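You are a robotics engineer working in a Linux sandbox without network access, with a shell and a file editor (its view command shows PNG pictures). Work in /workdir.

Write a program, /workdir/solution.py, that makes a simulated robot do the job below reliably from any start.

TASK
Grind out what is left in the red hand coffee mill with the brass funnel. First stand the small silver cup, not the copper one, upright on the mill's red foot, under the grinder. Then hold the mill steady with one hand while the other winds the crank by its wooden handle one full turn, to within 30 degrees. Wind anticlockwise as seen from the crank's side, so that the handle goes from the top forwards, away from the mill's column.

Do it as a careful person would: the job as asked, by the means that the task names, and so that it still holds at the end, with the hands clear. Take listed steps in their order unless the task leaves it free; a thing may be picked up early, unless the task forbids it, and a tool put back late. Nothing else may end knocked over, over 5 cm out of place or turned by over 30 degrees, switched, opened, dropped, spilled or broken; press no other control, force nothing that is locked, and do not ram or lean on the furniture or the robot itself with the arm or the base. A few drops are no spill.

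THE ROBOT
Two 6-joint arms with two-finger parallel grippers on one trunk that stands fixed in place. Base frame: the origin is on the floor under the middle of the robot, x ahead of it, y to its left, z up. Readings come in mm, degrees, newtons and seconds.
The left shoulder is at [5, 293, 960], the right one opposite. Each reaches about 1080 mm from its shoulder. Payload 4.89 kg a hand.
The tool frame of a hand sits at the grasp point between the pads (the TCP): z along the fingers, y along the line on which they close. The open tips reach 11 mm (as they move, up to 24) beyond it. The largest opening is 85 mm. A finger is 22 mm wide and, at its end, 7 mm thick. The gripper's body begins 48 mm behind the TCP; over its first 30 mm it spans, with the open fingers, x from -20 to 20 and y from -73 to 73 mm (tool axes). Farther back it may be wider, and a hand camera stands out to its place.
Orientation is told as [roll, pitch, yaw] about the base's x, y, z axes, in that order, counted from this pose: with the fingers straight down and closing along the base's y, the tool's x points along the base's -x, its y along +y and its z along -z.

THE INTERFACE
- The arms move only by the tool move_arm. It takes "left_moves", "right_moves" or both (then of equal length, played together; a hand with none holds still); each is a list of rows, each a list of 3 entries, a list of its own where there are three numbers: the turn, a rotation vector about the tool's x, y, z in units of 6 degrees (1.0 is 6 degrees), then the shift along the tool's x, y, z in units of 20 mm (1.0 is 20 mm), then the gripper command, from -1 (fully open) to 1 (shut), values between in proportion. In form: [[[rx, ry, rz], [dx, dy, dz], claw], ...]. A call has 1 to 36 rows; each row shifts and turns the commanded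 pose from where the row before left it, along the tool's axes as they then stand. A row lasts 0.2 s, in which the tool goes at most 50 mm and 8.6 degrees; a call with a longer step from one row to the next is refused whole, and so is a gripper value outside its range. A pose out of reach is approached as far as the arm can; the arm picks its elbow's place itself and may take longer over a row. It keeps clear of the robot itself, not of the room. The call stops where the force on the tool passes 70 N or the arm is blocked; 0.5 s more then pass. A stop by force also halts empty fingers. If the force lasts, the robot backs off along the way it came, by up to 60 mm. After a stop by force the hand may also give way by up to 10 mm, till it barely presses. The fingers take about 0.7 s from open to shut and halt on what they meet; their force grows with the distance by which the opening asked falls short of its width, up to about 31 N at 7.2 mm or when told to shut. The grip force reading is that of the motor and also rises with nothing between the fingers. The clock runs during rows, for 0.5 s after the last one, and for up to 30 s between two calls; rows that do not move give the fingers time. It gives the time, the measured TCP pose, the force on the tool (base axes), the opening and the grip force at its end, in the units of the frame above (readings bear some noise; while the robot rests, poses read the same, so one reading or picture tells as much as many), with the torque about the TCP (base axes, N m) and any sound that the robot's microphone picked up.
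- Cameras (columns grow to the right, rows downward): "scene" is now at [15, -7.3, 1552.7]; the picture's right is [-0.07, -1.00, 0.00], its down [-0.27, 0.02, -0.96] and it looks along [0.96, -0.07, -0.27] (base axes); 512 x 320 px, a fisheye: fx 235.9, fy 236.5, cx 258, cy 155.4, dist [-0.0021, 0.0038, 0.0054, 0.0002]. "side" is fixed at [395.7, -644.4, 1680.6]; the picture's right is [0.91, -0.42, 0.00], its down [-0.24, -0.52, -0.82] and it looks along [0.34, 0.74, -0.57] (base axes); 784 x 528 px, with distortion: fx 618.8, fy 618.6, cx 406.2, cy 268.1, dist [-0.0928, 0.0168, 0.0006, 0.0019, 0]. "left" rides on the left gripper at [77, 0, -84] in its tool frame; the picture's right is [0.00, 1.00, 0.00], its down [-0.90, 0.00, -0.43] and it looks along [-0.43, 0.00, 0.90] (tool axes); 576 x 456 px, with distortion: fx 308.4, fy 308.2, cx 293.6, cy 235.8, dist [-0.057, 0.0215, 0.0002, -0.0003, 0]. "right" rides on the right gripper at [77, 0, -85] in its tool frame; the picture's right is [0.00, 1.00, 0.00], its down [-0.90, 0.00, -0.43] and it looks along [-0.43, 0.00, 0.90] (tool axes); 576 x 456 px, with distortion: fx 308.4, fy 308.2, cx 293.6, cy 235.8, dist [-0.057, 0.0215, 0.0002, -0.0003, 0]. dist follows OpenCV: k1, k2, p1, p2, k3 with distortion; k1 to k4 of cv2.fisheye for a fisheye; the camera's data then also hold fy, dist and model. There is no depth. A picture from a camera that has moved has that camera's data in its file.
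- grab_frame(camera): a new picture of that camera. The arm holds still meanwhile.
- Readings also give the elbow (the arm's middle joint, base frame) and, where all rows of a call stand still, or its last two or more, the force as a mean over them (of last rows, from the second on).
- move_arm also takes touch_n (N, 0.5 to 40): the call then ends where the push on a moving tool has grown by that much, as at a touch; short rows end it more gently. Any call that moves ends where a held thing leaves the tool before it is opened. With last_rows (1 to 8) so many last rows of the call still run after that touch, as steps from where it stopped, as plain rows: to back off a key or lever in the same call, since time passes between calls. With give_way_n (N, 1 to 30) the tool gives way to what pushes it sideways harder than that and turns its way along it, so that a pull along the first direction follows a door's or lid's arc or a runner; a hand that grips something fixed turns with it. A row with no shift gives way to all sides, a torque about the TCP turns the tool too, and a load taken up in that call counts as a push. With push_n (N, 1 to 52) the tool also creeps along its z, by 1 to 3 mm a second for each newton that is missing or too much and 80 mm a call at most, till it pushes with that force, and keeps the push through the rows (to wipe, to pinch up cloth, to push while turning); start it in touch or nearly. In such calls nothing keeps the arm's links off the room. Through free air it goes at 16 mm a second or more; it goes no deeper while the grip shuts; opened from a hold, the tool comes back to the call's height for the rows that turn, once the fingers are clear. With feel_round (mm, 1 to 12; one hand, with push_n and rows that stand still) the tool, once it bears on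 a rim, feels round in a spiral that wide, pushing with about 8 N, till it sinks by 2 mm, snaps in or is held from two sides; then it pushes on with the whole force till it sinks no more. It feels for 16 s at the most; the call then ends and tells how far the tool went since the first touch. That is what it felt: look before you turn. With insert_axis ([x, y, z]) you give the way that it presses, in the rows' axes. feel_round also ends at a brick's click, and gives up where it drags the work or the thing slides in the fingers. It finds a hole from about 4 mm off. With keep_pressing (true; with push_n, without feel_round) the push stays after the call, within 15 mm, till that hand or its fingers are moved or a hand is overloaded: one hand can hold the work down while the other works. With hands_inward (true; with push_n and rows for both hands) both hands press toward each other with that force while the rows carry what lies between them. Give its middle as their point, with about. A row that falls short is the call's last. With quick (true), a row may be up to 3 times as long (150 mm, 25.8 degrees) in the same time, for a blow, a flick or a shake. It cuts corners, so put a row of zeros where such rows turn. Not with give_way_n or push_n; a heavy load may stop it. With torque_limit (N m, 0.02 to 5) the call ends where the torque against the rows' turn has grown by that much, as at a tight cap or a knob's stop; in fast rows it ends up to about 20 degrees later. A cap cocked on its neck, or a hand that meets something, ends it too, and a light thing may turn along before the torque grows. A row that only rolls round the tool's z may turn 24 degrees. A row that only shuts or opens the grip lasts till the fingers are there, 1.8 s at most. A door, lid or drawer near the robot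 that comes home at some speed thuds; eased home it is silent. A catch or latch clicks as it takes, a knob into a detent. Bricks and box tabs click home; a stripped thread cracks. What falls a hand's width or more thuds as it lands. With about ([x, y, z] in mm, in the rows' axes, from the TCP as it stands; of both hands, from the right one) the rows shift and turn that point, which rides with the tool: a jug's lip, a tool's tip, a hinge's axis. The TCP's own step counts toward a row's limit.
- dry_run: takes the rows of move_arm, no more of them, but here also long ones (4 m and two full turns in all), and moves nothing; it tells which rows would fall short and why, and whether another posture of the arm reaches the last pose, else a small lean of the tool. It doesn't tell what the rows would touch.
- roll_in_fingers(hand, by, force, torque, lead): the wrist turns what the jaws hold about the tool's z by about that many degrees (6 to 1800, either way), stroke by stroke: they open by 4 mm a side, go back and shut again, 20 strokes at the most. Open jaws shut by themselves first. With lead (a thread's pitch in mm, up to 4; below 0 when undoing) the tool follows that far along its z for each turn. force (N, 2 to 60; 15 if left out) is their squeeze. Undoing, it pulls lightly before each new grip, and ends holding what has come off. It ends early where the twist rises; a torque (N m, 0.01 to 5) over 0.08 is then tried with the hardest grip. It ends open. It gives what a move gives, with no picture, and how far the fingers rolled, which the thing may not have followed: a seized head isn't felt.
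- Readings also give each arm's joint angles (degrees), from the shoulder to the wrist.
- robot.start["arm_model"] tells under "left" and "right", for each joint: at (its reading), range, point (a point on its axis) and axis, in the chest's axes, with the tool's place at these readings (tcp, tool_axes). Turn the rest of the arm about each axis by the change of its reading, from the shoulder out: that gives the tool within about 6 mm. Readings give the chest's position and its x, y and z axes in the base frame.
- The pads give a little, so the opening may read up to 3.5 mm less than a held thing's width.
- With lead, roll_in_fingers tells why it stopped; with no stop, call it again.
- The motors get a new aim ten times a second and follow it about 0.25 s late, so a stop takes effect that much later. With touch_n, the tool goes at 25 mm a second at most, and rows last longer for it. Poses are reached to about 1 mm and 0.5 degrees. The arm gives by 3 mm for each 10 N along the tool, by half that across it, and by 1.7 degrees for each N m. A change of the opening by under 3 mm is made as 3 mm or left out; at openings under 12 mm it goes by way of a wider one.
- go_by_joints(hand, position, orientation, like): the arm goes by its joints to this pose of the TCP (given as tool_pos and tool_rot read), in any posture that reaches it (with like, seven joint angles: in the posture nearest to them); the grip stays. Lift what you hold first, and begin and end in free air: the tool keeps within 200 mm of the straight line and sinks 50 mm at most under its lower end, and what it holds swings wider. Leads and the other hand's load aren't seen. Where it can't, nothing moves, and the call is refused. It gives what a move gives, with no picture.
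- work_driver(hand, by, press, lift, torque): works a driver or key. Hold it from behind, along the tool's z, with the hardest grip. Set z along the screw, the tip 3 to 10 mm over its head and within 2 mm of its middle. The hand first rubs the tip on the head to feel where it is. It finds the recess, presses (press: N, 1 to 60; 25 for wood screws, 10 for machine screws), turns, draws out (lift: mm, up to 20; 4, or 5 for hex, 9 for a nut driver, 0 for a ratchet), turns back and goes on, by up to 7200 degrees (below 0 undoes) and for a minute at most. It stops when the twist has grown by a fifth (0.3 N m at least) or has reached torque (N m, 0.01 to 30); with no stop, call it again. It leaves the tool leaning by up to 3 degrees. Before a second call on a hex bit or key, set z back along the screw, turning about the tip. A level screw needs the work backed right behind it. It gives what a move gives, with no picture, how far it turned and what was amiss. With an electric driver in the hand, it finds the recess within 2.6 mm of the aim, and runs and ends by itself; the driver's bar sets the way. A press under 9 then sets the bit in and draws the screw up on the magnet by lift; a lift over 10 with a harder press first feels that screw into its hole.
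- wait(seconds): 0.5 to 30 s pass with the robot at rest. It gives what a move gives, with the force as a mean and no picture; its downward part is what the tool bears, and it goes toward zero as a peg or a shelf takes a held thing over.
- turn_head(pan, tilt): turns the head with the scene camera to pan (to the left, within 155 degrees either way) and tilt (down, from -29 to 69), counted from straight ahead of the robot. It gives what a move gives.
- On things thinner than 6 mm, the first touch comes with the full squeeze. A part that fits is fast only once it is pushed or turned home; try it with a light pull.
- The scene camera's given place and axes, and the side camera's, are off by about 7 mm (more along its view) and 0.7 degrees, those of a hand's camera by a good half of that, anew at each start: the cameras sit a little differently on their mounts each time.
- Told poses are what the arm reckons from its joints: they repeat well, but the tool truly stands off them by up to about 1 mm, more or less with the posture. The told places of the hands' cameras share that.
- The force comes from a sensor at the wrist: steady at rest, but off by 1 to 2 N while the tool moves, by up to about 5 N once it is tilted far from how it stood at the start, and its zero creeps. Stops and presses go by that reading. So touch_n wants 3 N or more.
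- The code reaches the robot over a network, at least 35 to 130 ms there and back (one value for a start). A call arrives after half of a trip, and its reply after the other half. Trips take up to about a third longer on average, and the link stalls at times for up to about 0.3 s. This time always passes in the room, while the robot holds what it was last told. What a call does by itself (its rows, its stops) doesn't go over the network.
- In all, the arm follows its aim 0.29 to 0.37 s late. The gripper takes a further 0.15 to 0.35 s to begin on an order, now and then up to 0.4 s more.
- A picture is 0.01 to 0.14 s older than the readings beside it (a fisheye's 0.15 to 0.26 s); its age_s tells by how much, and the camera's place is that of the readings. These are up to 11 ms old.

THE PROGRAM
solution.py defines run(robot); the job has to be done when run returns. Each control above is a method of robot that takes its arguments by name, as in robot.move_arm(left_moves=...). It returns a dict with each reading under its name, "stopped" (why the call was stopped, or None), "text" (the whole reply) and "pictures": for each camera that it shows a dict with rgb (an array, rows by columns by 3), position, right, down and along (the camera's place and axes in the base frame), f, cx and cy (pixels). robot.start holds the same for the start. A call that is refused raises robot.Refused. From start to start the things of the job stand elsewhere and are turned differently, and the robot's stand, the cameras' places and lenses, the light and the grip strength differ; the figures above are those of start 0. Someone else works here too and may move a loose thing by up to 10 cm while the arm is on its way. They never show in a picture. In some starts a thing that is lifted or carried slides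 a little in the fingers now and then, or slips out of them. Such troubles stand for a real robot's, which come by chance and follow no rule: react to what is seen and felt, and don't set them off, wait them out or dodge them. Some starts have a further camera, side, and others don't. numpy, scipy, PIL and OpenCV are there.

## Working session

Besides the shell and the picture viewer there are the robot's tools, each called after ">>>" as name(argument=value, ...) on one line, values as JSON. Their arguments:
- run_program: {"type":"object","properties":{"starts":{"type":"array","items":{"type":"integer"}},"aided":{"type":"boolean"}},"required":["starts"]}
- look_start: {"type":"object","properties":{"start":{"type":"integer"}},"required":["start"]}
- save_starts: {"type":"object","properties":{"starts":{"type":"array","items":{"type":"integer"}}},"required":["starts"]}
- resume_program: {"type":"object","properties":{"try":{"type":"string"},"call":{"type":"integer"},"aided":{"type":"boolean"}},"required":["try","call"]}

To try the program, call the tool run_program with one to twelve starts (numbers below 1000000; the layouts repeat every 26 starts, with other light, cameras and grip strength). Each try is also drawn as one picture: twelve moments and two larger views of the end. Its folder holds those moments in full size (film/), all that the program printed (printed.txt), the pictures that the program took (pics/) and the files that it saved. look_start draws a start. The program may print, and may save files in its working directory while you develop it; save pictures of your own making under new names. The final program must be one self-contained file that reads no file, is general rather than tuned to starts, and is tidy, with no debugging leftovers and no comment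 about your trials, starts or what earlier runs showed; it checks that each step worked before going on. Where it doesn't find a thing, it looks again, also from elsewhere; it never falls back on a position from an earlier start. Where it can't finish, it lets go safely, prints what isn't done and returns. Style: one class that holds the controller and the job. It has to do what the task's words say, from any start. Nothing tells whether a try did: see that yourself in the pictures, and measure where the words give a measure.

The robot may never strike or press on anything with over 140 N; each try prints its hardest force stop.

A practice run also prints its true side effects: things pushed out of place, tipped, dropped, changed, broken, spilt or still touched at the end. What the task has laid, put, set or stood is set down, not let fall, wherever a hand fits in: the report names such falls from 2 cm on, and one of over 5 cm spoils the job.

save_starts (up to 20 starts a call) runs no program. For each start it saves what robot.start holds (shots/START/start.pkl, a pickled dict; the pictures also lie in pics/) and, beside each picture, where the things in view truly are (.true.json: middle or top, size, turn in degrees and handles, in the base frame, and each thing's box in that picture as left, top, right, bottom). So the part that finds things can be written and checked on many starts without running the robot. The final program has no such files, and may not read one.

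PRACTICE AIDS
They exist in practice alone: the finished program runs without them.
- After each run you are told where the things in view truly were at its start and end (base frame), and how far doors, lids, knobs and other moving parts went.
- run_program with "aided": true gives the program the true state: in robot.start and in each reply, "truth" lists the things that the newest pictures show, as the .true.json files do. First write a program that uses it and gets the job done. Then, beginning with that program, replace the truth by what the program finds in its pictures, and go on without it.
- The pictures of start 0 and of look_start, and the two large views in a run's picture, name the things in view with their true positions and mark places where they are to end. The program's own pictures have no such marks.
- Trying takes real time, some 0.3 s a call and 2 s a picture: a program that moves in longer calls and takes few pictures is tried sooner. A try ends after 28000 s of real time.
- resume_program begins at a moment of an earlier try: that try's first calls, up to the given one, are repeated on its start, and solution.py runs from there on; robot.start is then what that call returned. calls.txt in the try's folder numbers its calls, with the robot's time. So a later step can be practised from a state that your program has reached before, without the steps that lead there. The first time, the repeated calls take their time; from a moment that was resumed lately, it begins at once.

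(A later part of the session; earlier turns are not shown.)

```bash
cd /workdir && cat src/3_control.py src/4_see.py
```

```text
class Trouble(Exception):
    """A step did not work."""


class MillJob:
    """The robot's controller and the job that it does."""

    def __init__(self, robot):
        self.robot = robot
        self.now = robot.start
        self.aim = {hand: self.pose(hand) for hand in HANDS}
        self.opening = dict.fromkeys(HANDS, OPEN)
        self.way_out = dict.fromkeys(HANDS)
        self.mounts = {camera: np.zeros(6) for camera in (*HANDS, "scene")}
        self.stone = {}
        self.corner = self.counter_axes = self.clutter = None
        self.mill = self.cup = None
        self.crank = 0.0

    # ---- Readings and moves

    def pose(self, hand):
        axes = Rotation.from_euler("xyz", self.now[hand + "_tool_rot"], degrees=True).as_matrix() @ TOOL_DOWN
        return np.array(self.now[hand + "_tool_pos"], float), axes

    def joints(self, hand):
        return inverse(hand, *self.pose(hand))

    def width(self, hand):
        return float(np.clip(self.now[hand + "_width"], 0, OPEN))

    def force(self, hand):
        return np.array(self.now[hand + "_contact_force"], float)

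    def move(self, hand, poses, step=20.0, swing=6.0, loaded=False, **options):
        """Take a hand through poses, by at most step mm and swing degrees a row; False if it was stopped."""
        rows, claw = [], 1 - 2 * self.opening[hand] / OPEN
        place, axes = self.aim[hand]
        for goal, goal_axes in poses:
            spin = Rotation.from_matrix(axes.T @ goal_axes).as_rotvec(degrees=True)
            count = int(max(length(goal - place) / step, length(spin) / swing)) + 1
            for _ in range(count):
                rows.append([(spin / count / 6).tolist(), (axes.T @ (goal - place) / count / 20).tolist(), claw])
                axes = axes @ Rotation.from_rotvec(spin / count, degrees=True).as_matrix()
            place = goal
        for first in range(0, len(rows), 36):
            self.now = self.robot.move_arm(**{hand + "_moves": rows[first:first + 36]}, **options)
            if self.now["stopped"]:
                break
        self.aim[hand] = (place, axes) if loaded and not self.now["stopped"] else self.pose(hand)
        return not self.now["stopped"]

    def grip(self, hand, opening):
        """Drive the fingers to an opening; returns the width at which they come to rest."""
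        if opening != self.opening[hand] or abs(self.width(hand) - opening) > 4:
            self.opening[hand] = opening
            self.now = self.robot.move_arm(**{hand + "_moves": [[[0, 0, 0], [0, 0, 0], 1 - 2 * opening / OPEN]]})
        return self.width(hand)

    def travel(self, hand, goal):
        """Take an empty hand to the given joint angles, round whatever is in its way."""
        for _ in range(3):
            way = route(self.joints(hand), goal, lambda joints: self.slack(hand, joints), JOINT_REACH, 350)
            if way is None:
                break
            if all(self.sweep(hand, start, end) for start, end in zip(way, way[1:])):
                return
        raise Trouble(f"the {hand} arm found no free way")

    def sweep(self, hand, start, end):
        """Move an arm straight by its joints, slowly where there is little room."""
        joints = between(start, end, 60)
        arm = forward(hand, joints)
        pace = 15 + 25 * ramp(ndimage.minimum_filter1d(self.slack(hand, joints), 9), 10, 80)
        rows = np.maximum(length(np.diff(arm["place"], axis=0)) / pace[1:], np.degrees(length(end - start)) / 59 / 8)
        passed = np.concatenate([[0], np.cumsum(rows + 1e-6)])
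        shares = np.interp(np.linspace(0, passed[-1], int(passed[-1]) + 2), passed, np.linspace(0, 1, 60))
        arm = forward(hand, start + shares[1:, None] * (end - start))
        return self.move(hand, zip(arm["place"], arm["axes"]), step=45, swing=8.4)

    def park(self, *hands):
        for hand in hands:
            if abs(self.joints(hand) - PARKED).max() > 0.03:
                self.travel(hand, PARKED)

    def release(self, hand):
        """Open a hand and draw it back from what it held, the way that it came."""
        if self.way_out[hand] is not None:
            opening, offsets = self.way_out[hand]
            self.way_out[hand] = None
            self.grip(hand, opening)
            place, axes = self.aim[hand]
            self.move(hand, [(place + offset, axes) for offset in offsets], step=12)

    # ---- Room to move

    def on_counter(self, points):
        """Points as depth behind the worktop's edge, distance to the left of the mill and height."""
        return (points - self.corner) @ self.counter_axes

    def in_mill(self, points, mill=None):
        mill = self.mill if mill is None else mill
        return (points - [mill[0], mill[1], WORKTOP]) @ turn("z", mill[2])

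    def room_distance(self, points):
        """Distance of points from the furniture, the things on the worktop and the robot's mast."""
        from_mast = length(points[..., :2])
        if self.corner is None:
            return np.minimum.reduce([from_mast - 110, 640 - from_mast, points[..., 2] - 1000])
        local = self.on_counter(points)
        depth, aside, height = np.moveaxis(local, -1, 0)
        if self.clutter is None:
            things = outside(20 - depth, height - TALLEST)
        else:
            cells = np.moveaxis((local - MAP_FROM) / CELL, -1, 0)
            things = ndimage.map_coordinates(self.clutter, cells, order=1, mode="nearest")
            things = things + np.maximum(MAP_FROM[0] - depth, 0)
        known = np.maximum(750 - abs(aside - 100), 780 - from_mast)
        cupboard = outside(CUPBOARD_BEHIND - depth, CUPBOARD_ABOVE - height)
        return np.minimum.reduce([from_mast - 110, things, known, cupboard])

    def slack(self, hand, joints, width=None, other=None, crank="now", mill=None, touch=False, handle=True, cup=True):
        """By how much an arm clears everything, beyond the margins that it should keep, in each posture.

        other is the other arm's (joints, width), or False to leave it out; with touch the pads may meet the mill.
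        """
        centres, radii = arm_balls(hand, joints, self.width(hand) if width is None else width)
        moving, sizes = centres[..., :-4, :], radii[:-4]
        on_hand = np.arange(len(sizes)) < 40
        gaps = [self.room_distance(moving) - sizes - np.where(on_hand, 6, 15),
                moving[..., 2] - WORKTOP - sizes - np.where(on_hand, 5, 15)]
        if self.mill is not None:
            margins = np.where(on_hand, 3.0, 15.0)
            margins[:14] = -40 if touch else 0
            angle = self.crank if isinstance(crank, str) else crank
            gaps.append(mill_distance(self.in_mill(moving, mill), angle, handle) - sizes - margins)
        if cup and self.cup is not None:
            offset = moving - self.cup
            gaps.append(outside(length(offset[..., :2]) - CUP_RADIUS, offset[..., 2] - CUP_HEIGHT) - sizes - 4)
        gaps = [gap.min(-1) for gap in gaps]
        gaps.append(ball_gap(centres[..., :36, :], radii[:36], centres[..., 47:, :], radii[47:]) - 15)
        gaps.append(np.minimum(joints - JOINT_LOW, JOINT_HIGH - joints).min(-1) * 600)
        if other is not False:
            other = other or (self.joints(OTHER[hand]), self.width(OTHER[hand]))
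            gaps.append(ball_gap(centres, radii, *arm_balls(OTHER[hand], *other)) - 22)
        return np.minimum.reduce(gaps)

    # ---- Looking

    def look(self, camera):
        """A new picture, with the camera's mounting error taken out and the robot's own arms masked."""
        view = dict(self.robot.grab_frame(camera=camera)["pictures"][camera], camera=camera)
        view["told"] = np.array(view["position"], float), np.array([view[k] for k in ("right", "down", "along")], float)
        view = remounted(view, self.mounts[camera])
        centres, radii = map(np.concatenate, zip(*(arm_balls(h, self.joints(h), self.width(h)) for h in HANDS)))
        ahead = (centres - view["position"]) @ view["along"] > radii
        balls = centres[ahead, None] + (radii[ahead, None, None] + 3) * SPHERE
        view["seen"] = 1 - silhouette(view, balls)
        return view

    def counter_plane(self, cell):
        depth, aside = np.meshgrid(*(np.arange(a, b, cell) for a, b in zip(MAP_FROM[:2], MAP_TO[:2])), indexing="ij")
        return self.corner + np.stack([depth, aside, 0 * depth], -1) @ self.counter_axes.T

    def camera_posture(self, hand, lens, target, roll):
        """Joint angles that put a hand's camera at a place, with a target in the clear part of its picture."""
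        sight = target - lens
        axes = pointing(bearing(sight), np.degrees(np.arctan2(-sight[..., 2], length(sight[..., :2]))), roll)
        axes = axes @ turn("y", 12.0)
        return inverse(hand, lens - axes @ LENS_PLACE, axes)

    def find_counter(self, view):
        """Set up the worktop's frame at its edge before the mill, from a head picture; returns the mill's rough place."""
        spot = spot_mill(view)
        edge = spot is not None and spot_edge(view, spot)
        if not edge:
            return None
        inward, distance = edge
        self.counter_axes = turn("z", inward)
        self.corner = spot + (distance - spot @ heading(inward)) * heading(inward)
        return spot

    def look_round(self):
        """Turn the head until it finds the mill on the worktop; returns its rough place."""
        for pan in (None, 0, -50, 50, -95):
            if pan is not None:
                self.park(*HANDS)
                self.now = self.robot.turn_head(pan=pan, tilt=35)
            spot = self.find_counter(self.look("scene"))
            if spot is not None:
                self.now = self.robot.turn_head(pan=float(bearing(spot)), tilt=35)
                return spot
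        raise Trouble("the mill is not in sight")

    def survey(self):
        """Pictures of the worktop round the mill from many places before its edge."""
        views, stations = [], {hand: [] for hand in HANDS}
        for wanted, aside, aim, roll, high in SURVEY:
            lenses = [(-back, aside * share, 480 + 50 * high) for share in (1, 0.8) for back in np.arange(170 - 90 * high, 260, 30)]
            target = self.corner + self.counter_axes @ (*aim, 0)
            options = [(hand, self.camera_posture(hand, self.corner + self.counter_axes @ lens, target, roll))
                       for hand in (wanted, OTHER[wanted]) for lens in lenses]
            for hand, joints in options:
                if self.slack(hand, joints, other=(PARKED, OPEN)) > 10:
                    stations[hand].append(joints)
                    break
        self.park(*HANDS)
        views.append(self.look("scene"))
        for hand in HANDS:
            for joints in stations[hand]:
                self.travel(hand, joints)
                views.append(self.look(hand))
            self.park(hand)
        return views

    def calibrate(self, views):
        """Measure the cameras' mounting errors and the worktop's hue; returns the corrected views."""
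        for reach in (16, 5):
            errors = mounting_errors(views, self.counter_plane(2.0)[50:], reach)
            if errors is None:
                raise Trouble("the worktop's pattern could not be matched between pictures")
            self.mounts.update(errors)
            views = [remounted(view, self.mounts[view["camera"]]) for view in views]
        self.find_counter(views[0])
        spots = self.counter_plane(20.0)[7:25]
        shown = [(view["camera"], sample(hues(view), project(view, spots))[sample(view["seen"], project(view, spots)) > 0.9])
                 for view in views]
        for camera in self.mounts:
            self.stone[camera] = np.median(np.vstack([hue for name, hue in shown if name == camera or camera not in errors]), 0)
        return views

    def map_clutter(self, views, bares):
        """Map what else stands on the worktop: the space over its hidden parts that no sight of a bare part crosses."""
        ground, heights = self.counter_plane(CELL), np.arange(0, MAP_TO[2], CELL)
        flat, spots = self.on_counter(ground)[..., :2], ground[:, :, None] + heights[:, None] * UP
        offset = spots - self.cup
        free = mill_distance(self.in_mill(spots), self.crank) < 30
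        free |= outside(length(offset[..., :2]) - CUP_RADIUS, offset[..., 2] - CUP_HEIGHT) < 25
        free[flat[..., 0] < 15] = free[..., heights > TALLEST] = True
        for view, bare in zip(views, bares):
            lens, bare = self.on_counter(view["position"]), bare.astype(np.float32)
            for level, height in enumerate(heights[heights < lens[2] - 40]):
                hits = lens[:2] + (flat - lens[:2]) * lens[2] / (lens[2] - height)
                free[..., level] |= sample(bare, ((hits - MAP_FROM[:2]) / 2)[..., ::-1]) > 0.5
        footprints = grow(~grow(free[..., 0], 1), 1)
        labels, _ = ndimage.label(~free & grow(footprints, 4)[..., None])
        standing = np.isin(labels, labels[..., 0][footprints]) & (labels > 0)
        self.clutter = (ndimage.distance_transform_edt(~standing) * CELL - CELL / 2).astype(np.float32)

    def take_stock(self):
        """Survey the worktop: where the mill, its crank and the cup are, and what else stands about."""
        near = self.look_round() if self.mill is None else self.mill
        views = self.survey()
        if not self.stone:
            views = self.calibrate(views)
        mill, fit = fit_mill(views, search_mill(views, near, 120), self.crank)
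        if fit < 0.45:
            raise Trouble("the mill's outline was not recognised")
        self.mill = mill
        crank = find_crank(views, mill, self.stone, self.crank)
        self.note('seen', mill, fit, crank)
        if crank is not None and abs(crank - self.crank) > 8:
            self.crank = crank
        bares = bare_worktop(views[1:], self.counter_plane(2.0), self.stone)
        self.cup = self.find_cup(views, np.any(bares, 0))
        self.map_clutter(views[1:], bares)

    def find_cup(self, views, bare):
        """Where the silver cup stands: on the mill's foot, or on the worktop with bare stone round it."""
        ground = self.counter_plane(2.0)
        views = [without(view, mill_solids(self.mill, self.crank)[2:]) for view in views]
        from_mill = mill_distance(self.in_mill(ground), None)
        plane = ground + (FOOT_TOP + RIM_HEIGHT) * UP
        scores = rim_scores(views, plane, self.stone) * (from_mill < -5)
        self.note('on foot', scores.max())
        if scores.max() < 0.16:
            radius = length(np.stack(np.meshgrid(*[np.arange(-64, 65, 2.0)] * 2), -1))
            halo = (radius > 46) & (radius < 64)
            open_ground = bare | (self.on_counter(ground)[..., 0] < 25) | (from_mill < 10)
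            alone = ramp(cv2.filter2D(open_ground.astype(np.float32), -1, halo / halo.sum()), 0.25, 0.6)
            plane = ground + RIM_HEIGHT * UP
            scores = rim_scores(views, plane, self.stone) * alone * (from_mill > 20)
            self.note('on worktop', scores.max(), scores[length(plane - best_point(plane, scores)) > 40].max())
            if scores.max() < 0.3:
                raise Trouble("the silver cup is not in sight")
        return best_point(plane, scores) - RIM_HEIGHT * UP

    def look_for_cup(self, hand):
        """Make sure with a hand's camera that the cup stands where it should, and correct its place sideways."""
        self.grip(hand, OPEN)
        view, span = self.look(hand), np.arange(-170, 171, 2.0)
        plane = level_grid(span, span) * [1, 1, 0] + self.cup + RIM_HEIGHT * UP
        scores, off = rim_scores([view], plane, self.stone), length((plane - self.cup)[..., :2])
        self.note('cup', scores[off < 16].max(), scores[off < 115].max(), best_point(plane, scores * (off < 16)) - self.cup)
        if scores[off < 16].max() < max(0.2, 0.8 * scores[off < 115].max()):
            raise Trouble("the cup is not where it should be")
        across = heading(bearing(self.cup - view["position"]) + 90)
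        self.cup = self.cup + (best_point(plane, scores * (off < 16)) - self.cup) @ across * across

    def look_for_mill(self, hand):
        """Make sure with a hand's camera and the head's that the mill stands where it did."""
        pose, fit = fit_mill([self.look(hand), self.look("scene")], self.mill, self.crank, self.cup)
        self.note('mill', (pose - self.mill).round(1), round(fit, 2))
        if fit < 0.35 or length((pose - self.mill) * [1, 1, 2]) > 12:
            raise Trouble("the mill is not where it was")
```

```bash
cd /workdir && cat src/5_plans.py src/6_act.py dev/d2.py
```

```text
    # ---- Planning

    def from_mill(self, place, axes, mill=None):
        """A tool pose given in the mill's frame, in the base frame."""
        mill = self.mill if mill is None else mill
        return placed(place, mill), turn("z", mill[2]) @ axes

    def line_slack(self, hand, places, axes, width, **options):
        """The least slack on straight lines through places (the last axis but one), for any array of tool axes."""
        shares = np.array([0, 0.33, 0.67, 1])[:, None, None]
        points = places[..., None, :-1, :] + shares * np.diff(places, axis=-2)[..., None, :, :]
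        joints = inverse(hand, points, axes[..., None, None, :, :])
        return self.slack(hand, joints, width, **options).min((-1, -2))

    def cup_grip(self, cup, azimuth, pitch):
        """The tool's pose when it holds a cup whose base is at a place."""
        return cup + 36 * UP - 3 * heading(azimuth), pointing(azimuth, pitch)

    def pick_way(self, azimuth, pitch):
        """Where the tool looks at the cup, comes down before it and grips it."""
        place, axes = self.cup_grip(self.cup, azimuth, pitch)
        ahead = heading(azimuth)
        return np.stack([place - 65 * ahead + 125 * UP, place - 45 * ahead, place], -2), axes

    def push_way(self, cup, azimuth, pitch):
        """Where the fingertips start and end to push the cup from a place on the foot to under the spout."""
        reach = 31.5 + 22 * np.cos(np.radians(pitch)) + 9 * np.sin(np.radians(pitch))
        behind, height = reach * heading(azimuth), (25 + 22 * np.sin(np.radians(pitch))) * UP
        ends = np.broadcast_arrays(cup - behind - 22 * heading(azimuth), self.spot() - behind)
        return np.stack(ends, -2) + height, pointing(azimuth, pitch)

    def spot(self):
        """Where the cup is to stand."""
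        return placed(FOOT_TOP * UP, self.mill)

    def carry_slack(self, hand, states, pitch):
        """The slack of the arm and the cup in it, carried low at states (x, y, azimuth) and never off the worktop."""
        cups = states * [1, 1, 0] + (WORKTOP + CARRY) * UP
        joints = inverse(hand, *self.cup_grip(cups, states[:, 2], pitch))
        wall = cups[:, None] + upright([(ring(CUP_RADIUS, 10), 0), (ring(CUP_RADIUS, 10), CUP_HEIGHT)])
        gaps = np.minimum(self.room_distance(wall), mill_distance(self.in_mill(wall), self.crank)).min(1) - 8
        inside = self.on_counter(cups)[:, 0] - 15
        return np.minimum.reduce([self.slack(hand, joints, 77, other=(PARKED, OPEN), cup=False), gaps, inside])

    def cup_plans(self):
        """Ways to bring the cup onto the foot, best first: hand, pitch, the two azimuths and where it is set down."""
        azimuths, parked, plans = np.arange(-180.0, 180, 10), (PARKED, OPEN), []
        for hand, pitch in itertools.product(HANDS, (36.0, 45.0, 55.0, 65.0)):
            way, axes = self.pick_way(azimuths, pitch)
            picks = np.minimum(self.line_slack(hand, way, axes, OPEN, other=parked, cup=False),
                               self.slack(hand, inverse(hand, way[:, 0], axes), OPEN, other=parked))
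            for short in (36.0, 46.0, 56.0):
                stands = self.spot() - short * heading(azimuths)
                place, axes = self.cup_grip(stands, azimuths, pitch)
                way = np.stack([place - GATE * heading(azimuths) + OVER * UP, place + OVER * UP, place], -2)
                sets = np.minimum(self.line_slack(hand, way, axes, OPEN, other=parked, cup=False),
                                  self.line_slack(hand, *self.push_way(stands, azimuths, pitch), PUSH_OPENING, cup=False))
                passing = self.in_mill(stands[:, None] - np.linspace(0, GATE, 6)[:, None] * heading(azimuths)[:, None])
                sets = np.minimum(sets, mill_distance(passing + 55 * UP, self.crank).min(1) - CUP_RADIUS - 2)
                for i, j in itertools.product(np.flatnonzero(picks > 0), np.flatnonzero(sets > 0)):
                    cost = (200 / (picks[i] + 6) + 200 / (sets[j] + 6) + abs(wrap(azimuths[i] - azimuths[j])) / 20
                            + abs(pitch - 45) / 5 + short / 5)
                    plans.append((cost, hand, pitch, azimuths[i], azimuths[j], stands[j]))
        return [plan[1:] for plan in sorted(plans, key=lambda plan: plan[0])]

    def carry_route(self, hand, pitch, cup, pick, put, stand):
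        gate = stand - GATE * heading(put)
        start, goal = np.array([*cup[:2], pick]), np.array([*gate[:2], pick + wrap(put - pick)])
        return route(start, goal, lambda states: self.carry_slack(hand, states, pitch), np.array([1, 1, 3.0]), 110)

    def plan_cup(self):
        plans = self.cup_plans()
        for hand, pitch, pick, put, stand in plans[:3] + plans[3::max(1, len(plans) // 12)]:
            if self.carry_route(hand, pitch, self.cup, pick, put, stand) is not None:
                return hand, pitch, pick, put, stand
        raise Trouble("no hand can bring the cup to the mill")

    def hold_options(self, hand, mill):
        """The holds that a hand can take on the mill and keep while the crank goes round, best first and all unlike."""
        options = []
        all_holds = holds()
        for opening, width in {hold[2:4] for hold in all_holds}:
            alike = [hold for hold in all_holds if hold[2:4] == (opening, width)]
            places, axes = self.from_mill(*(np.array([hold[i] for hold in alike]) for i in (0, 1)), mill)
            joints = inverse(hand, places, axes)
            way = np.stack([places - DRAW_BACK * axes[..., 2], places], -2)
            shared = dict(other=False, mill=mill, cup=False)
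            slack = np.minimum(self.line_slack(hand, way, axes, opening, **shared),
                               self.slack(hand, joints, width, crank=None, touch=True, **shared))
            options += [(hold[4] + 100 / (gap + 5), hold, posture) for hold, posture, gap in zip(alike, joints, slack) if gap > 0]
        chosen = []
        for option in sorted(options, key=lambda option: option[0]):
            if all(length(option[2] - other[2]) > 0.5 for other in chosen):
                chosen.append(option)
        return chosen[:16]

    def winding_grid(self, hand, mill):
        """Every grip on the handle at every notch that the crank has still to pass: joints and slack of the arm."""
        wound = np.linspace(self.crank, 360, max(int(np.ceil((360 - self.crank) / NOTCH)), 1) + 1)
        states = np.stack(np.meshgrid(wound, np.arange(0, 360, NOTCH), np.arange(-90, 91, NOTCH), indexing="ij"), -1)
        states[..., 1] += states[..., 0] - self.crank
        places, axes = self.from_mill(*handle_grip(*np.moveaxis(states, -1, 0)), mill)
        joints = inverse(hand, places, axes)
        able = ((joints > JOINT_LOW) & (joints < JOINT_HIGH)).all(-1)
        slack = np.full((3, *able.shape), -1.0)
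        shared = dict(other=False, crank=states[able][:, 0], mill=mill, cup=False)
        slack[0][able] = self.slack(hand, joints[able], HANDLE_WIDTH, handle=False, **shared)
        slack[1][able] = self.slack(hand, joints[able], REGRIP, handle=False, **shared)
        drawn_back = inverse(hand, places[able] - DRAW_BACK * axes[able][..., 2], axes[able])
        slack[2][able] = self.slack(hand, drawn_back, REGRIP, **shared)
        return states, joints, slack

    def plan_winding(self, hand, grid, holder):
        """The cheapest strokes and regrips that wind the crank past the other arm: their cost and the steps.

        Each step is (kind, state), of kind 0 with the handle gripped, 1 with the fingers open round it, 2 clear of it.
        """
        states, joints, slack = grid
        useful = slack[0] > 0
        gaps = np.full(useful.shape, -1.0)
        gaps[useful] = ball_gap(*arm_balls(hand, joints[useful], REGRIP), *arm_balls(OTHER[hand], *holder)) - 22
        slack = np.minimum(slack, gaps)
        tolls = np.where(slack > 0, 8 / (np.maximum(slack, 0) + 4), np.inf)
        nodes = np.arange(slack.size).reshape(slack.shape)
        hubs = slack.size + np.indices(useful.shape)[0]
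        friction = 0.4 * np.sin(np.radians(states[..., 1] - states[..., 0])) ** 2 + abs(states[..., 2]) / 90
        links = [(nodes[0], nodes[1], 2 + tolls[0] + tolls[1]), (nodes[1], nodes[0], 2 + tolls[0] + tolls[1]),
                 (nodes[1], hubs, 8 + tolls[1] + tolls[2]), (hubs, nodes[1], 8 + tolls[1] + tolls[2])]
        for kind, axis, shift in ((0, 0, 1), (1, 1, 1), (1, 1, -1), (1, 2, 1), (1, 2, -1)):
            after = [np.roll(array, -shift, axis) for array in (nodes[kind], tolls[kind], joints, states)]
            cost = tolls[kind] + after[1] + (0.3 if kind else friction)
            cost[(abs(after[2] - joints).max(-1) > 0.7) | (after[3][..., 0] < states[..., 0])] = np.inf
            links.append((nodes[kind], after[0], cost))
        start, end, cost = (np.concatenate([link[i].ravel() for link in links]) for i in range(3))
        usable, count = np.isfinite(cost), slack.size + len(states)
        graph = sparse.csr_matrix((cost[usable], (start[usable], end[usable])), (count, count))
        costs, before = csgraph.dijkstra(graph, indices=slack.size, return_predecessors=True)
        steps, node = [], count - 1
        while node >= 0:
            kind, index = divmod(node, useful.size)
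            steps.insert(0, (kind, states.reshape(-1, 3)[index]) if kind < 2 else (2, None))
            node = before[node]
        return costs[-1], steps

    def plan_grinding(self, mill):
        """The best pair of a hold and a winding, as (cost, holding hand, hold, steps), or None."""
        best = None
        for holder in HANDS:
            options = self.hold_options(holder, mill)
            grid = options and self.winding_grid(OTHER[holder], mill)
            for cost, hold, joints in options:
                if best is None or cost + 40 < best[0]:
                    effort, steps = self.plan_winding(OTHER[holder], grid, (joints, hold[3]))
                    if cost + effort < (np.inf if best is None else best[0]):
                        best = cost + effort, holder, hold, steps
        return best

    # ---- The cup

    def cup_on_foot(self):
        return self.cup[2] > WORKTOP + FOOT_TOP / 2

    def cup_in_place(self):
        return self.cup is not None and self.cup_on_foot() and length(self.cup - self.spot()) < 10

    def fetch_cup(self):
        """Pick the cup up, carry it low over the worktop and stand it on the near part of the foot."""
        hand, pitch, pick, put, stand = self.plan_cup()
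        self.park(OTHER[hand])
        self.grip(hand, OPEN)
        way, axes = self.pick_way(pick, pitch)
        self.travel(hand, inverse(hand, way[0], axes))
        self.look_for_cup(hand)
        way, axes = self.pick_way(pick, pitch)
        states = self.carry_route(hand, pitch, self.cup, pick, put, stand)
        if states is None:
            raise Trouble("there is no free way for the cup")
        carry = [self.cup_grip(np.array([x, y, WORKTOP + CARRY]), azimuth, pitch) for x, y, azimuth in states]
        over = [self.cup_grip(stand - short * heading(put) + OVER * UP, put, pitch) for short in (GATE, 0)]
        try:
            if not self.move(hand, [(place, axes) for place in way[1:]], step=10, touch_n=6):
                raise Trouble("the fingers met something on their way to the cup")
            if not 70 < self.grip(hand, 66.0) < 83:
                raise Trouble("the cup is not between the fingers")
            if not (self.move(hand, carry, step=14, swing=4) and self.move(hand, over, step=10, touch_n=6)):
                raise Trouble("the cup slipped or caught on its way")
        finally:
            self.set_down(hand)
        self.cup = stand
        self.look_for_cup(hand)

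    def set_down(self, hand):
        """Lower the cup, if it is held, until it stands; then draw the open hand back."""
        place, axes = self.pose(hand)
        if self.opening[hand] < OPEN and self.width(hand) > 70:
            self.move(hand, [(place * [1, 1, 0] + (WORKTOP + 30) * UP, axes)], step=2, touch_n=4)
        self.back_off(hand, OPEN)

    def back_off(self, hand, opening):
        back = -heading(bearing(self.pose(hand)[1][:, 2]))
        self.way_out[hand] = opening, (45 * back, 70 * back + 80 * UP)
        self.release(hand)

    def centre_cup(self):
        """Push the cup along the foot with two fingertips until it is under the spout."""
        azimuth, options = bearing(self.spot() - self.cup), []
        for hand, pitch in itertools.product(HANDS, (30.0, 36.0, 45.0, 55.0, 65.0)):
            way, axes = self.push_way(self.cup, azimuth, pitch)
            slack = self.line_slack(hand, way, axes, PUSH_OPENING, other=(PARKED, OPEN), cup=False)
            nearness = length(self.pose(hand)[0] - way[0])
            options.append((min(slack, 8) - abs(pitch - 45) / 5 - nearness / 200, slack, hand, way, axes))
        _, slack, hand, way, axes = max(options, key=lambda option: option[0])
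        if slack < -2:
            raise Trouble("no hand can push the cup under the grinder")
        self.park(OTHER[hand])
        self.grip(hand, PUSH_OPENING)
        self.travel(hand, inverse(hand, way[0], axes))
        self.move(hand, [(way[1], axes)], step=5, touch_n=8)
        self.cup = self.spot()
        self.back_off(hand, PUSH_OPENING)
        self.look_for_cup(hand)

    def place_cup(self):
        if not self.cup_on_foot():
            self.fetch_cup()
        for _ in range(3):
            if self.cup_in_place():
                return
            self.centre_cup()
        raise Trouble("the cup is not under the grinder")

    # ---- The mill

    def approach(self, hand, place, axes, opening):
        """Bring open fingers round a part of the mill, at the end straight along the tool."""
        self.grip(hand, opening)
        self.travel(hand, inverse(hand, place - DRAW_BACK * axes[:, 2], axes))
        self.look_for_mill(hand)
        self.way_out[hand] = opening, [-DRAW_BACK * axes[:, 2]]
        if not self.move(hand, [(place, axes)], step=10, touch_n=8):
            raise Trouble(f"the {hand} hand met something on its way to the mill")

    def clamp(self, hand, width):
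        """Shut the fingers on a part of the mill and let the hand settle where it neither pushes nor pulls."""
        self.grip(hand, 0.0)
        for _ in range(3):
            if length(self.pose(hand)[0] - self.aim[hand][0]) > 1:
                self.move(hand, [self.pose(hand)], loaded=True)
        self.check_hold(hand, width)

    def check_hold(self, hand, width):
        if abs(self.width(hand) - width) > 4.5:
            raise Trouble(f"the {hand} hand has no hold on the mill")

    def stroke(self, hand, states, held):
        """Turn the crank through some states with its handle gripped, giving way wherever the crank does not go."""
        self.clamp(hand, HANDLE_WIDTH)
        shift = np.zeros(3)
        for start, end in zip(states, states[1:]):
            poses = [self.from_mill(*handle_grip(*state)) for state in between(start, end, 4)[1:]]
            moved = self.move(hand, [(place + shift, axes) for place, axes in poses], loaded=True)
            place, axes = self.pose(hand)
            self.way_out[hand] = REGRIP, [-DRAW_BACK * axes[:, 2]]
            _, y, z = self.in_mill(place + 6 * axes[:, 2])
            self.crank += wrap(np.degrees(np.arctan2(-y, z - AXLE)) - self.crank)
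            if not moved:
                raise Trouble("the crank stuck or its handle slipped")
            self.check_hold(hand, HANDLE_WIDTH)
            self.check_hold(OTHER[hand], held)
            forwards = turn("z", self.mill[2]) @ turn("x", self.crank) @ [0, -1, 0]
            strain = place - self.aim[hand][0]
            shift += 0.5 * (strain - (strain @ forwards) * forwards)

    def grind(self):
        """Hold the mill with one hand and wind what is left of the turn with the other."""
        plan = self.plan_grinding(self.mill)
        if plan is None:
            raise Trouble("the hands cannot reach the mill and its crank together")
        self.note(plan)
        _, holder, (place, axes, opening, width, _), steps = plan
        winder = OTHER[holder]
        self.park(winder)
        self.approach(holder, *self.from_mill(place, axes), opening)
        self.clamp(holder, width)
        for kind, group in itertools.groupby(steps, key=lambda step: step[0]):
            states = [state for _, state in group]
            if kind == 0:
                self.stroke(winder, states, width)
            elif kind == 1:
                poses = [self.from_mill(*handle_grip(*state)) for state in states]
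                if self.way_out[winder] is None:
                    self.approach(winder, *poses[0], REGRIP)
                self.grip(winder, REGRIP)
                moved = len(poses) == 1 or self.move(winder, poses[1:], touch_n=12)
                self.way_out[winder] = REGRIP, [-DRAW_BACK * self.pose(winder)[1][:, 2]]
                if not moved:
                    raise Trouble("the open hand met something at the handle")
            else:
                self.release(winder)
        self.release(holder)

    # ---- The job

    def left_to_do(self):
        steps = {"the silver cup does not stand under the grinder": self.cup_in_place(),
                 "the crank has not been wound one full turn": abs(self.crank - 360) < 15}
        return [text for text, done in steps.items() if not done]

    def work(self):
        """Survey and do what is left, round after round, until a survey shows the job done."""
        for _ in range(ROUNDS):
            try:
                self.take_stock()
                if not self.left_to_do():
                    return
                self.place_cup()
                if self.crank < 345:
                    self.grind()
            except (Trouble, self.robot.Refused) as trouble:
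                print(trouble)
                self.note('TROUBLE', trouble)
                for hand in HANDS:
                    self.release(hand)
        print("Not done:", "; ".join(self.left_to_do()))

import pickle, time, traceback
def tell(plan):
    if plan is None: return 'NONE'
    c,h,hold,steps=plan; z=hold[1][:,2]
    t=f"{c:.0f} {h} hold {hold[0].round()} az{bearing(z):.0f} p{np.degrees(np.arcsin(-z[2])):.0f} w{hold[3]} |"
    for k,g in itertools.groupby(steps,key=lambda s:s[0]):
        g=list(g)
        if k==0: t+=f" {g[0][1][0]:.0f}-{g[-1][1][0]:.0f}(psi{wrap(g[0][1][1]-g[0][1][0]):.0f} b{g[0][1][2]:.0f})"
        if k==2: t+=' *'
    return t
class Dev(MillJob):
    log = None
    def __init__(self, robot):
        np.set_printoptions(suppress=True, linewidth=200, precision=1)
        super().__init__(robot); self.log = open('log.txt', 'w'); self.kept = []; self.maps = []
    def note(self, *a):
        print('%.1f' % self.now['time'], *[tell(x) if isinstance(x, tuple) and len(x) == 4 else x for x in a], file=self.log, flush=True)
    def state(self, what, hand):
        n = self.now
        self.note('   ', what, hand, self.pose(hand)[0], 'F', self.force(hand), 'T', n[hand + '_torque'], 'w', n[hand + '_width'], n[hand + '_grasp_force'], '| F', self.force(OTHER[hand]), 'w', n[OTHER[hand] + '_width'], (n['stopped'] or '')[:90], self.truth())
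    def truth(self):
        T = {t['name']: t for t in self.now.get('truth') or []}; out = ''
        if 'grounds cup' in T: t = T['grounds cup']; out += f" CUP {t['centre']} {t['yaw']} {t['tilt']}"
        if 'coffee mill' in T: t = T['coffee mill']; out += f" MILL {t['centre']} {t['yaw']} {t['tilt']}"
        if 'coffee mill crank' in T: out += f" CR {T['coffee mill crank']['now']}"
        return out
    def move(self, hand, poses, *a, **k):
        poses = list(poses); r = super().move(hand, poses, *a, **k)
        if k.get('step') != 45 or not r: self.state('move err %s' % (self.pose(hand)[0] - poses[-1][0]), hand)
        return r
    def grip(self, hand, opening):
        r = super().grip(hand, opening); self.state('grip %.0f' % opening, hand); return r
    def look(self, camera):
        v = super().look(camera); self.note('look', len(self.kept), camera)
        self.kept.append(dict(v, seen=(v['seen'] * 255).astype(np.uint8), mill=self.mill, cup=self.cup, crank=self.crank)); return v
    def map_clutter(self, *a):
        super().map_clutter(*a); self.maps.append((self.corner, self.counter_axes, self.clutter.astype(np.float16), self.mill, self.cup)); self.note('stock', self.mill, self.cup, self.crank, self.corner, bearing(self.counter_axes[:, 0]))
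    def save(self):
        pickle.dump(dict(views=self.kept, **{k: getattr(self, k) for k in ('corner', 'counter_axes', 'clutter', 'mill', 'cup', 'mounts', 'stone', 'crank', 'maps')}), open('state.pkl', 'wb'))
for _n in 'take_stock fetch_cup centre_cup grind approach release stroke park plan_cup move_mill'.split():
    def _w(f):
        def g(self, *a, **k):
            (f.__name__ in ('park', 'release')) or self.note('>', f.__name__, *[x for x in a if isinstance(x, str)]); r = f(self, *a, **k)
            if f.__name__.startswith('plan'): self.note(r)
            return r
        return g
    if hasattr(MillJob, _n): setattr(Dev, _n, _w(getattr(MillJob, _n)))
def run(robot):
    job = Dev(robot)
    try: job.work()
    except Exception: job.note(traceback.format_exc()); print(traceback.format_exc()[-300:])
    job.note('end'); job.save()
```

```bash
cd /workdir && cat dev/lib.py dev/sum.sh dev/t9.py dev/t10.py dev/t12.py; ls data
```

```text
import sys,time,pickle,glob; sys.path.insert(0,'/workdir/dev'); sys.path.insert(0,'/workdir')
from vis import load, truth
from mont import mont
open('/tmp/all.py','w').write(_src:=''.join(open(_f).read() for _f in sorted(glob.glob('/workdir/src/*.py'))))
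exec(compile(_src,'/tmp/all.py','exec'))
np.set_printoptions(suppress=True,linewidth=200)
def survey(s):
    d=pickle.load(open(f'/workdir/data/s{s}.pkl','rb'))
    for v in d['views']: v['seen']=v['seen'].astype(np.float32)/255
    return d
def plane_of(d,step=2.,deep=(0,640)):
    D,A=np.meshgrid(np.arange(*deep,step),np.arange(-650,850,step),indexing='ij')
    return d['corner']+np.stack([D,A,0*D],-1)@d['axes'].T
def g8(x,lo=0,hi=1): return (np.dstack([ramp(np.asarray(x,float),lo,hi)]*3)*255).astype(np.uint8)
def calibrated(s):
    d=survey(s); e=pickle.load(open('/workdir/data/mounts.pkl','rb'))[s]
    d['views']=[remounted(v,e[v['camera']]) for v in d['views']]; return d
def stones(d):
    return {c:np.median(np.vstack([sample(hues(v),project(v,plane_of(d,20,(30,400)))) [sample(v['seen'],project(v,plane_of(d,20,(30,400))))>.9] for v in d['views'] if v['camera']==c]),0) for c in {v['camera'] for v in d['views']}}
class FakeRobot:
    class Refused(Exception): pass
    def __init__(s):
        s.start={}
        for h in HANDS:
            a=forward(h,PARKED); s.start[h+'_tool_pos']=a['place']; s.start[h+'_tool_rot']=Rotation.from_matrix(a['axes']@TOOL_DOWN).as_euler('xyz',degrees=True); s.start[h+'_width']=85.
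def offline(s):
    d=calibrated(s); J=MillJob(FakeRobot()); J.corner=d['corner']; J.counter_axes=d['axes']; J.stone=stones(d)
    T,C=truth(s); J.mill=T; J.cup=np.array([*C,915.]); return J,d
def map_picture(J):
    occ=J.clutter<0; H=np.where(occ.any(-1),occ.shape[-1]-occ[...,::-1].argmax(-1),0)*CELL
    im=cv2.applyColorMap((H/450*255).astype(np.uint8),cv2.COLORMAP_JET)[...,::-1].copy(); im[H==0]=200; im[(H>0)&~occ[...,0]]//=2
    im=cv2.resize(im,None,fx=3,fy=3,interpolation=cv2.INTER_NEAREST)
    px=lambda P: np.round(((J.on_counter(P)-MAP_FROM)[:,1::-1]/CELL+.5)*3).astype(np.int32)
    for so in mill_solids(J.mill,0)+[CUP+J.cup]: cv2.polylines(im,[cv2.convexHull(px(so))],True,(0,0,0))
    return im[::-1,::-1]
def mapped(s,_c={}):
    if not _c: _c.update(pickle.load(open('/workdir/data/maps.pkl','rb')))
    J=MillJob(FakeRobot()); J.corner,J.counter_axes,J.clutter,J.mill,J.cup=_c[s]; return J
def tell(plan):
    if plan is None: return 'NONE'
    c,h,hold,steps=plan; z=hold[1][:,2]
    t=f"{c:.0f} {h} hold {hold[0].round()} az{bearing(z):.0f} p{np.degrees(np.arcsin(-z[2])):.0f} w{hold[3]} |"
    for k,g in itertools.groupby(steps,key=lambda s:s[0]):
        g=list(g)
        if k==0: t+=f" {g[0][1][0]:.0f}-{g[-1][1][0]:.0f}(ψ{wrap(g[0][1][1]-g[0][1][0]):.0f} β{g[0][1][2]:.0f})"
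        if k==2: t+=' *'
    return t
def tried(run):
    d=pickle.load(open(glob.glob(f'/workdir/runs/{run}/state.pkl')[0],'rb'))
    for v in d['views']: v['seen']=v['seen'].astype(np.float32)/255
    J=MillJob(FakeRobot())
    for k in d:
        if k!='views': setattr(J,k,d[k])
    return J,[remounted(v,J.mounts[v['camera']]) for v in d['views']]
def overlay(v,solids,zoom=1,around=None,size=150):
    im=cv2.resize(v['rgb'],None,fx=zoom,fy=zoom,interpolation=cv2.INTER_CUBIC)
    for so in solids: cv2.polylines(im,[cv2.convexHull(np.round(((project(v,so)+.5)*zoom-.5)*16).clip(-2e5,2e5).astype(np.int32))],True,(0,255,0),1,cv2.LINE_AA,4)
    if around is not None:
        c=(project(v,around)*zoom).astype(int); im=np.pad(im,((size*2,)*2,(size*2,)*2,(0,0)))[c[1]+size:c[1]+3*size,c[0]+size:c[0]+3*size]
    return im
MillJob.note=lambda self,*a: print(*[round(float(x),2) if isinstance(x,(float,np.floating)) else x for x in a],end=' | ')
def surveys(V):
    """the surveys in a try's views"""
    out=[]
    for i,v in enumerate(V):
        if v['camera']=='scene' and len(V)>i+7 and all(w['camera']!='scene' for w in V[i+1:i+7]):
            cams=[w['camera'] for w in V[i+1:i+11]]; n=len(cams)
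            for k in range(1,len(cams)):
                if cams[k]=='scene' or (cams[k]=='left' and cams[k-1]=='right'): n=k; break
            out.append(V[i:i+1+n])
    return out
for d in runs/$1*; do echo "== $d"; grep -v '^[0-9.]*  \|look\|> ' $d/log.txt | sed -E 's/np.float(32|64)//g; s/array//g; s/ +/ /g' | cut -c1-${2:-170}; done
exec(open('dev/lib.py').read())
out={}
for s in range(26):
  J,d=offline(s); J.map_clutter(d['views'][1:]); out[s]=(J.corner,J.counter_axes,J.clutter,J.mill,J.cup)
pickle.dump(out,open('data/maps.pkl','wb'))
exec(open('dev/lib.py').read())
for s in map(int,sys.argv[1:]) if sys.argv[1:] else range(26):
    J=mapped(s); t=time.time()
    try: p=J.plan_cup(); p=f"{p[0]} p{p[1]} {p[2]}>{p[3]} short {length(p[4]-J.spot()):.0f}"
    except Trouble as e: p=f'NOCUP {len(J.cup_plans())}'
    t1=time.time(); g=J.plan_grinding(J.mill)
    print(s,f'yaw {J.mill[2]:.0f}',p,f'{t1-t:.1f}s',tell(g),f'{time.time()-t1:.1f}s')
exec(open('dev/lib.py').read())
S=list(map(int,sys.argv[1:]))
mont([cv2.resize(map_picture(mapped(s)).copy(),None,fx=1.5,fy=1.5,interpolation=cv2.INTER_NEAREST) for s in S],2,'v/a.png',labels=S)
maps.pkl
mounts.pkl
s0.pkl
s1.pkl
s10.pkl
s11.pkl
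s12.pkl
s13.pkl
s14.pkl
s15.pkl
s16.pkl
s17.pkl
s18.pkl
s19.pkl
s2.pkl
s20.pkl
s21.pkl
s22.pkl
s23.pkl
s24.pkl
s25.pkl
s3.pkl
s4.pkl
s5.pkl
s6.pkl
s7.pkl
s8.pkl
s9.pkl
```

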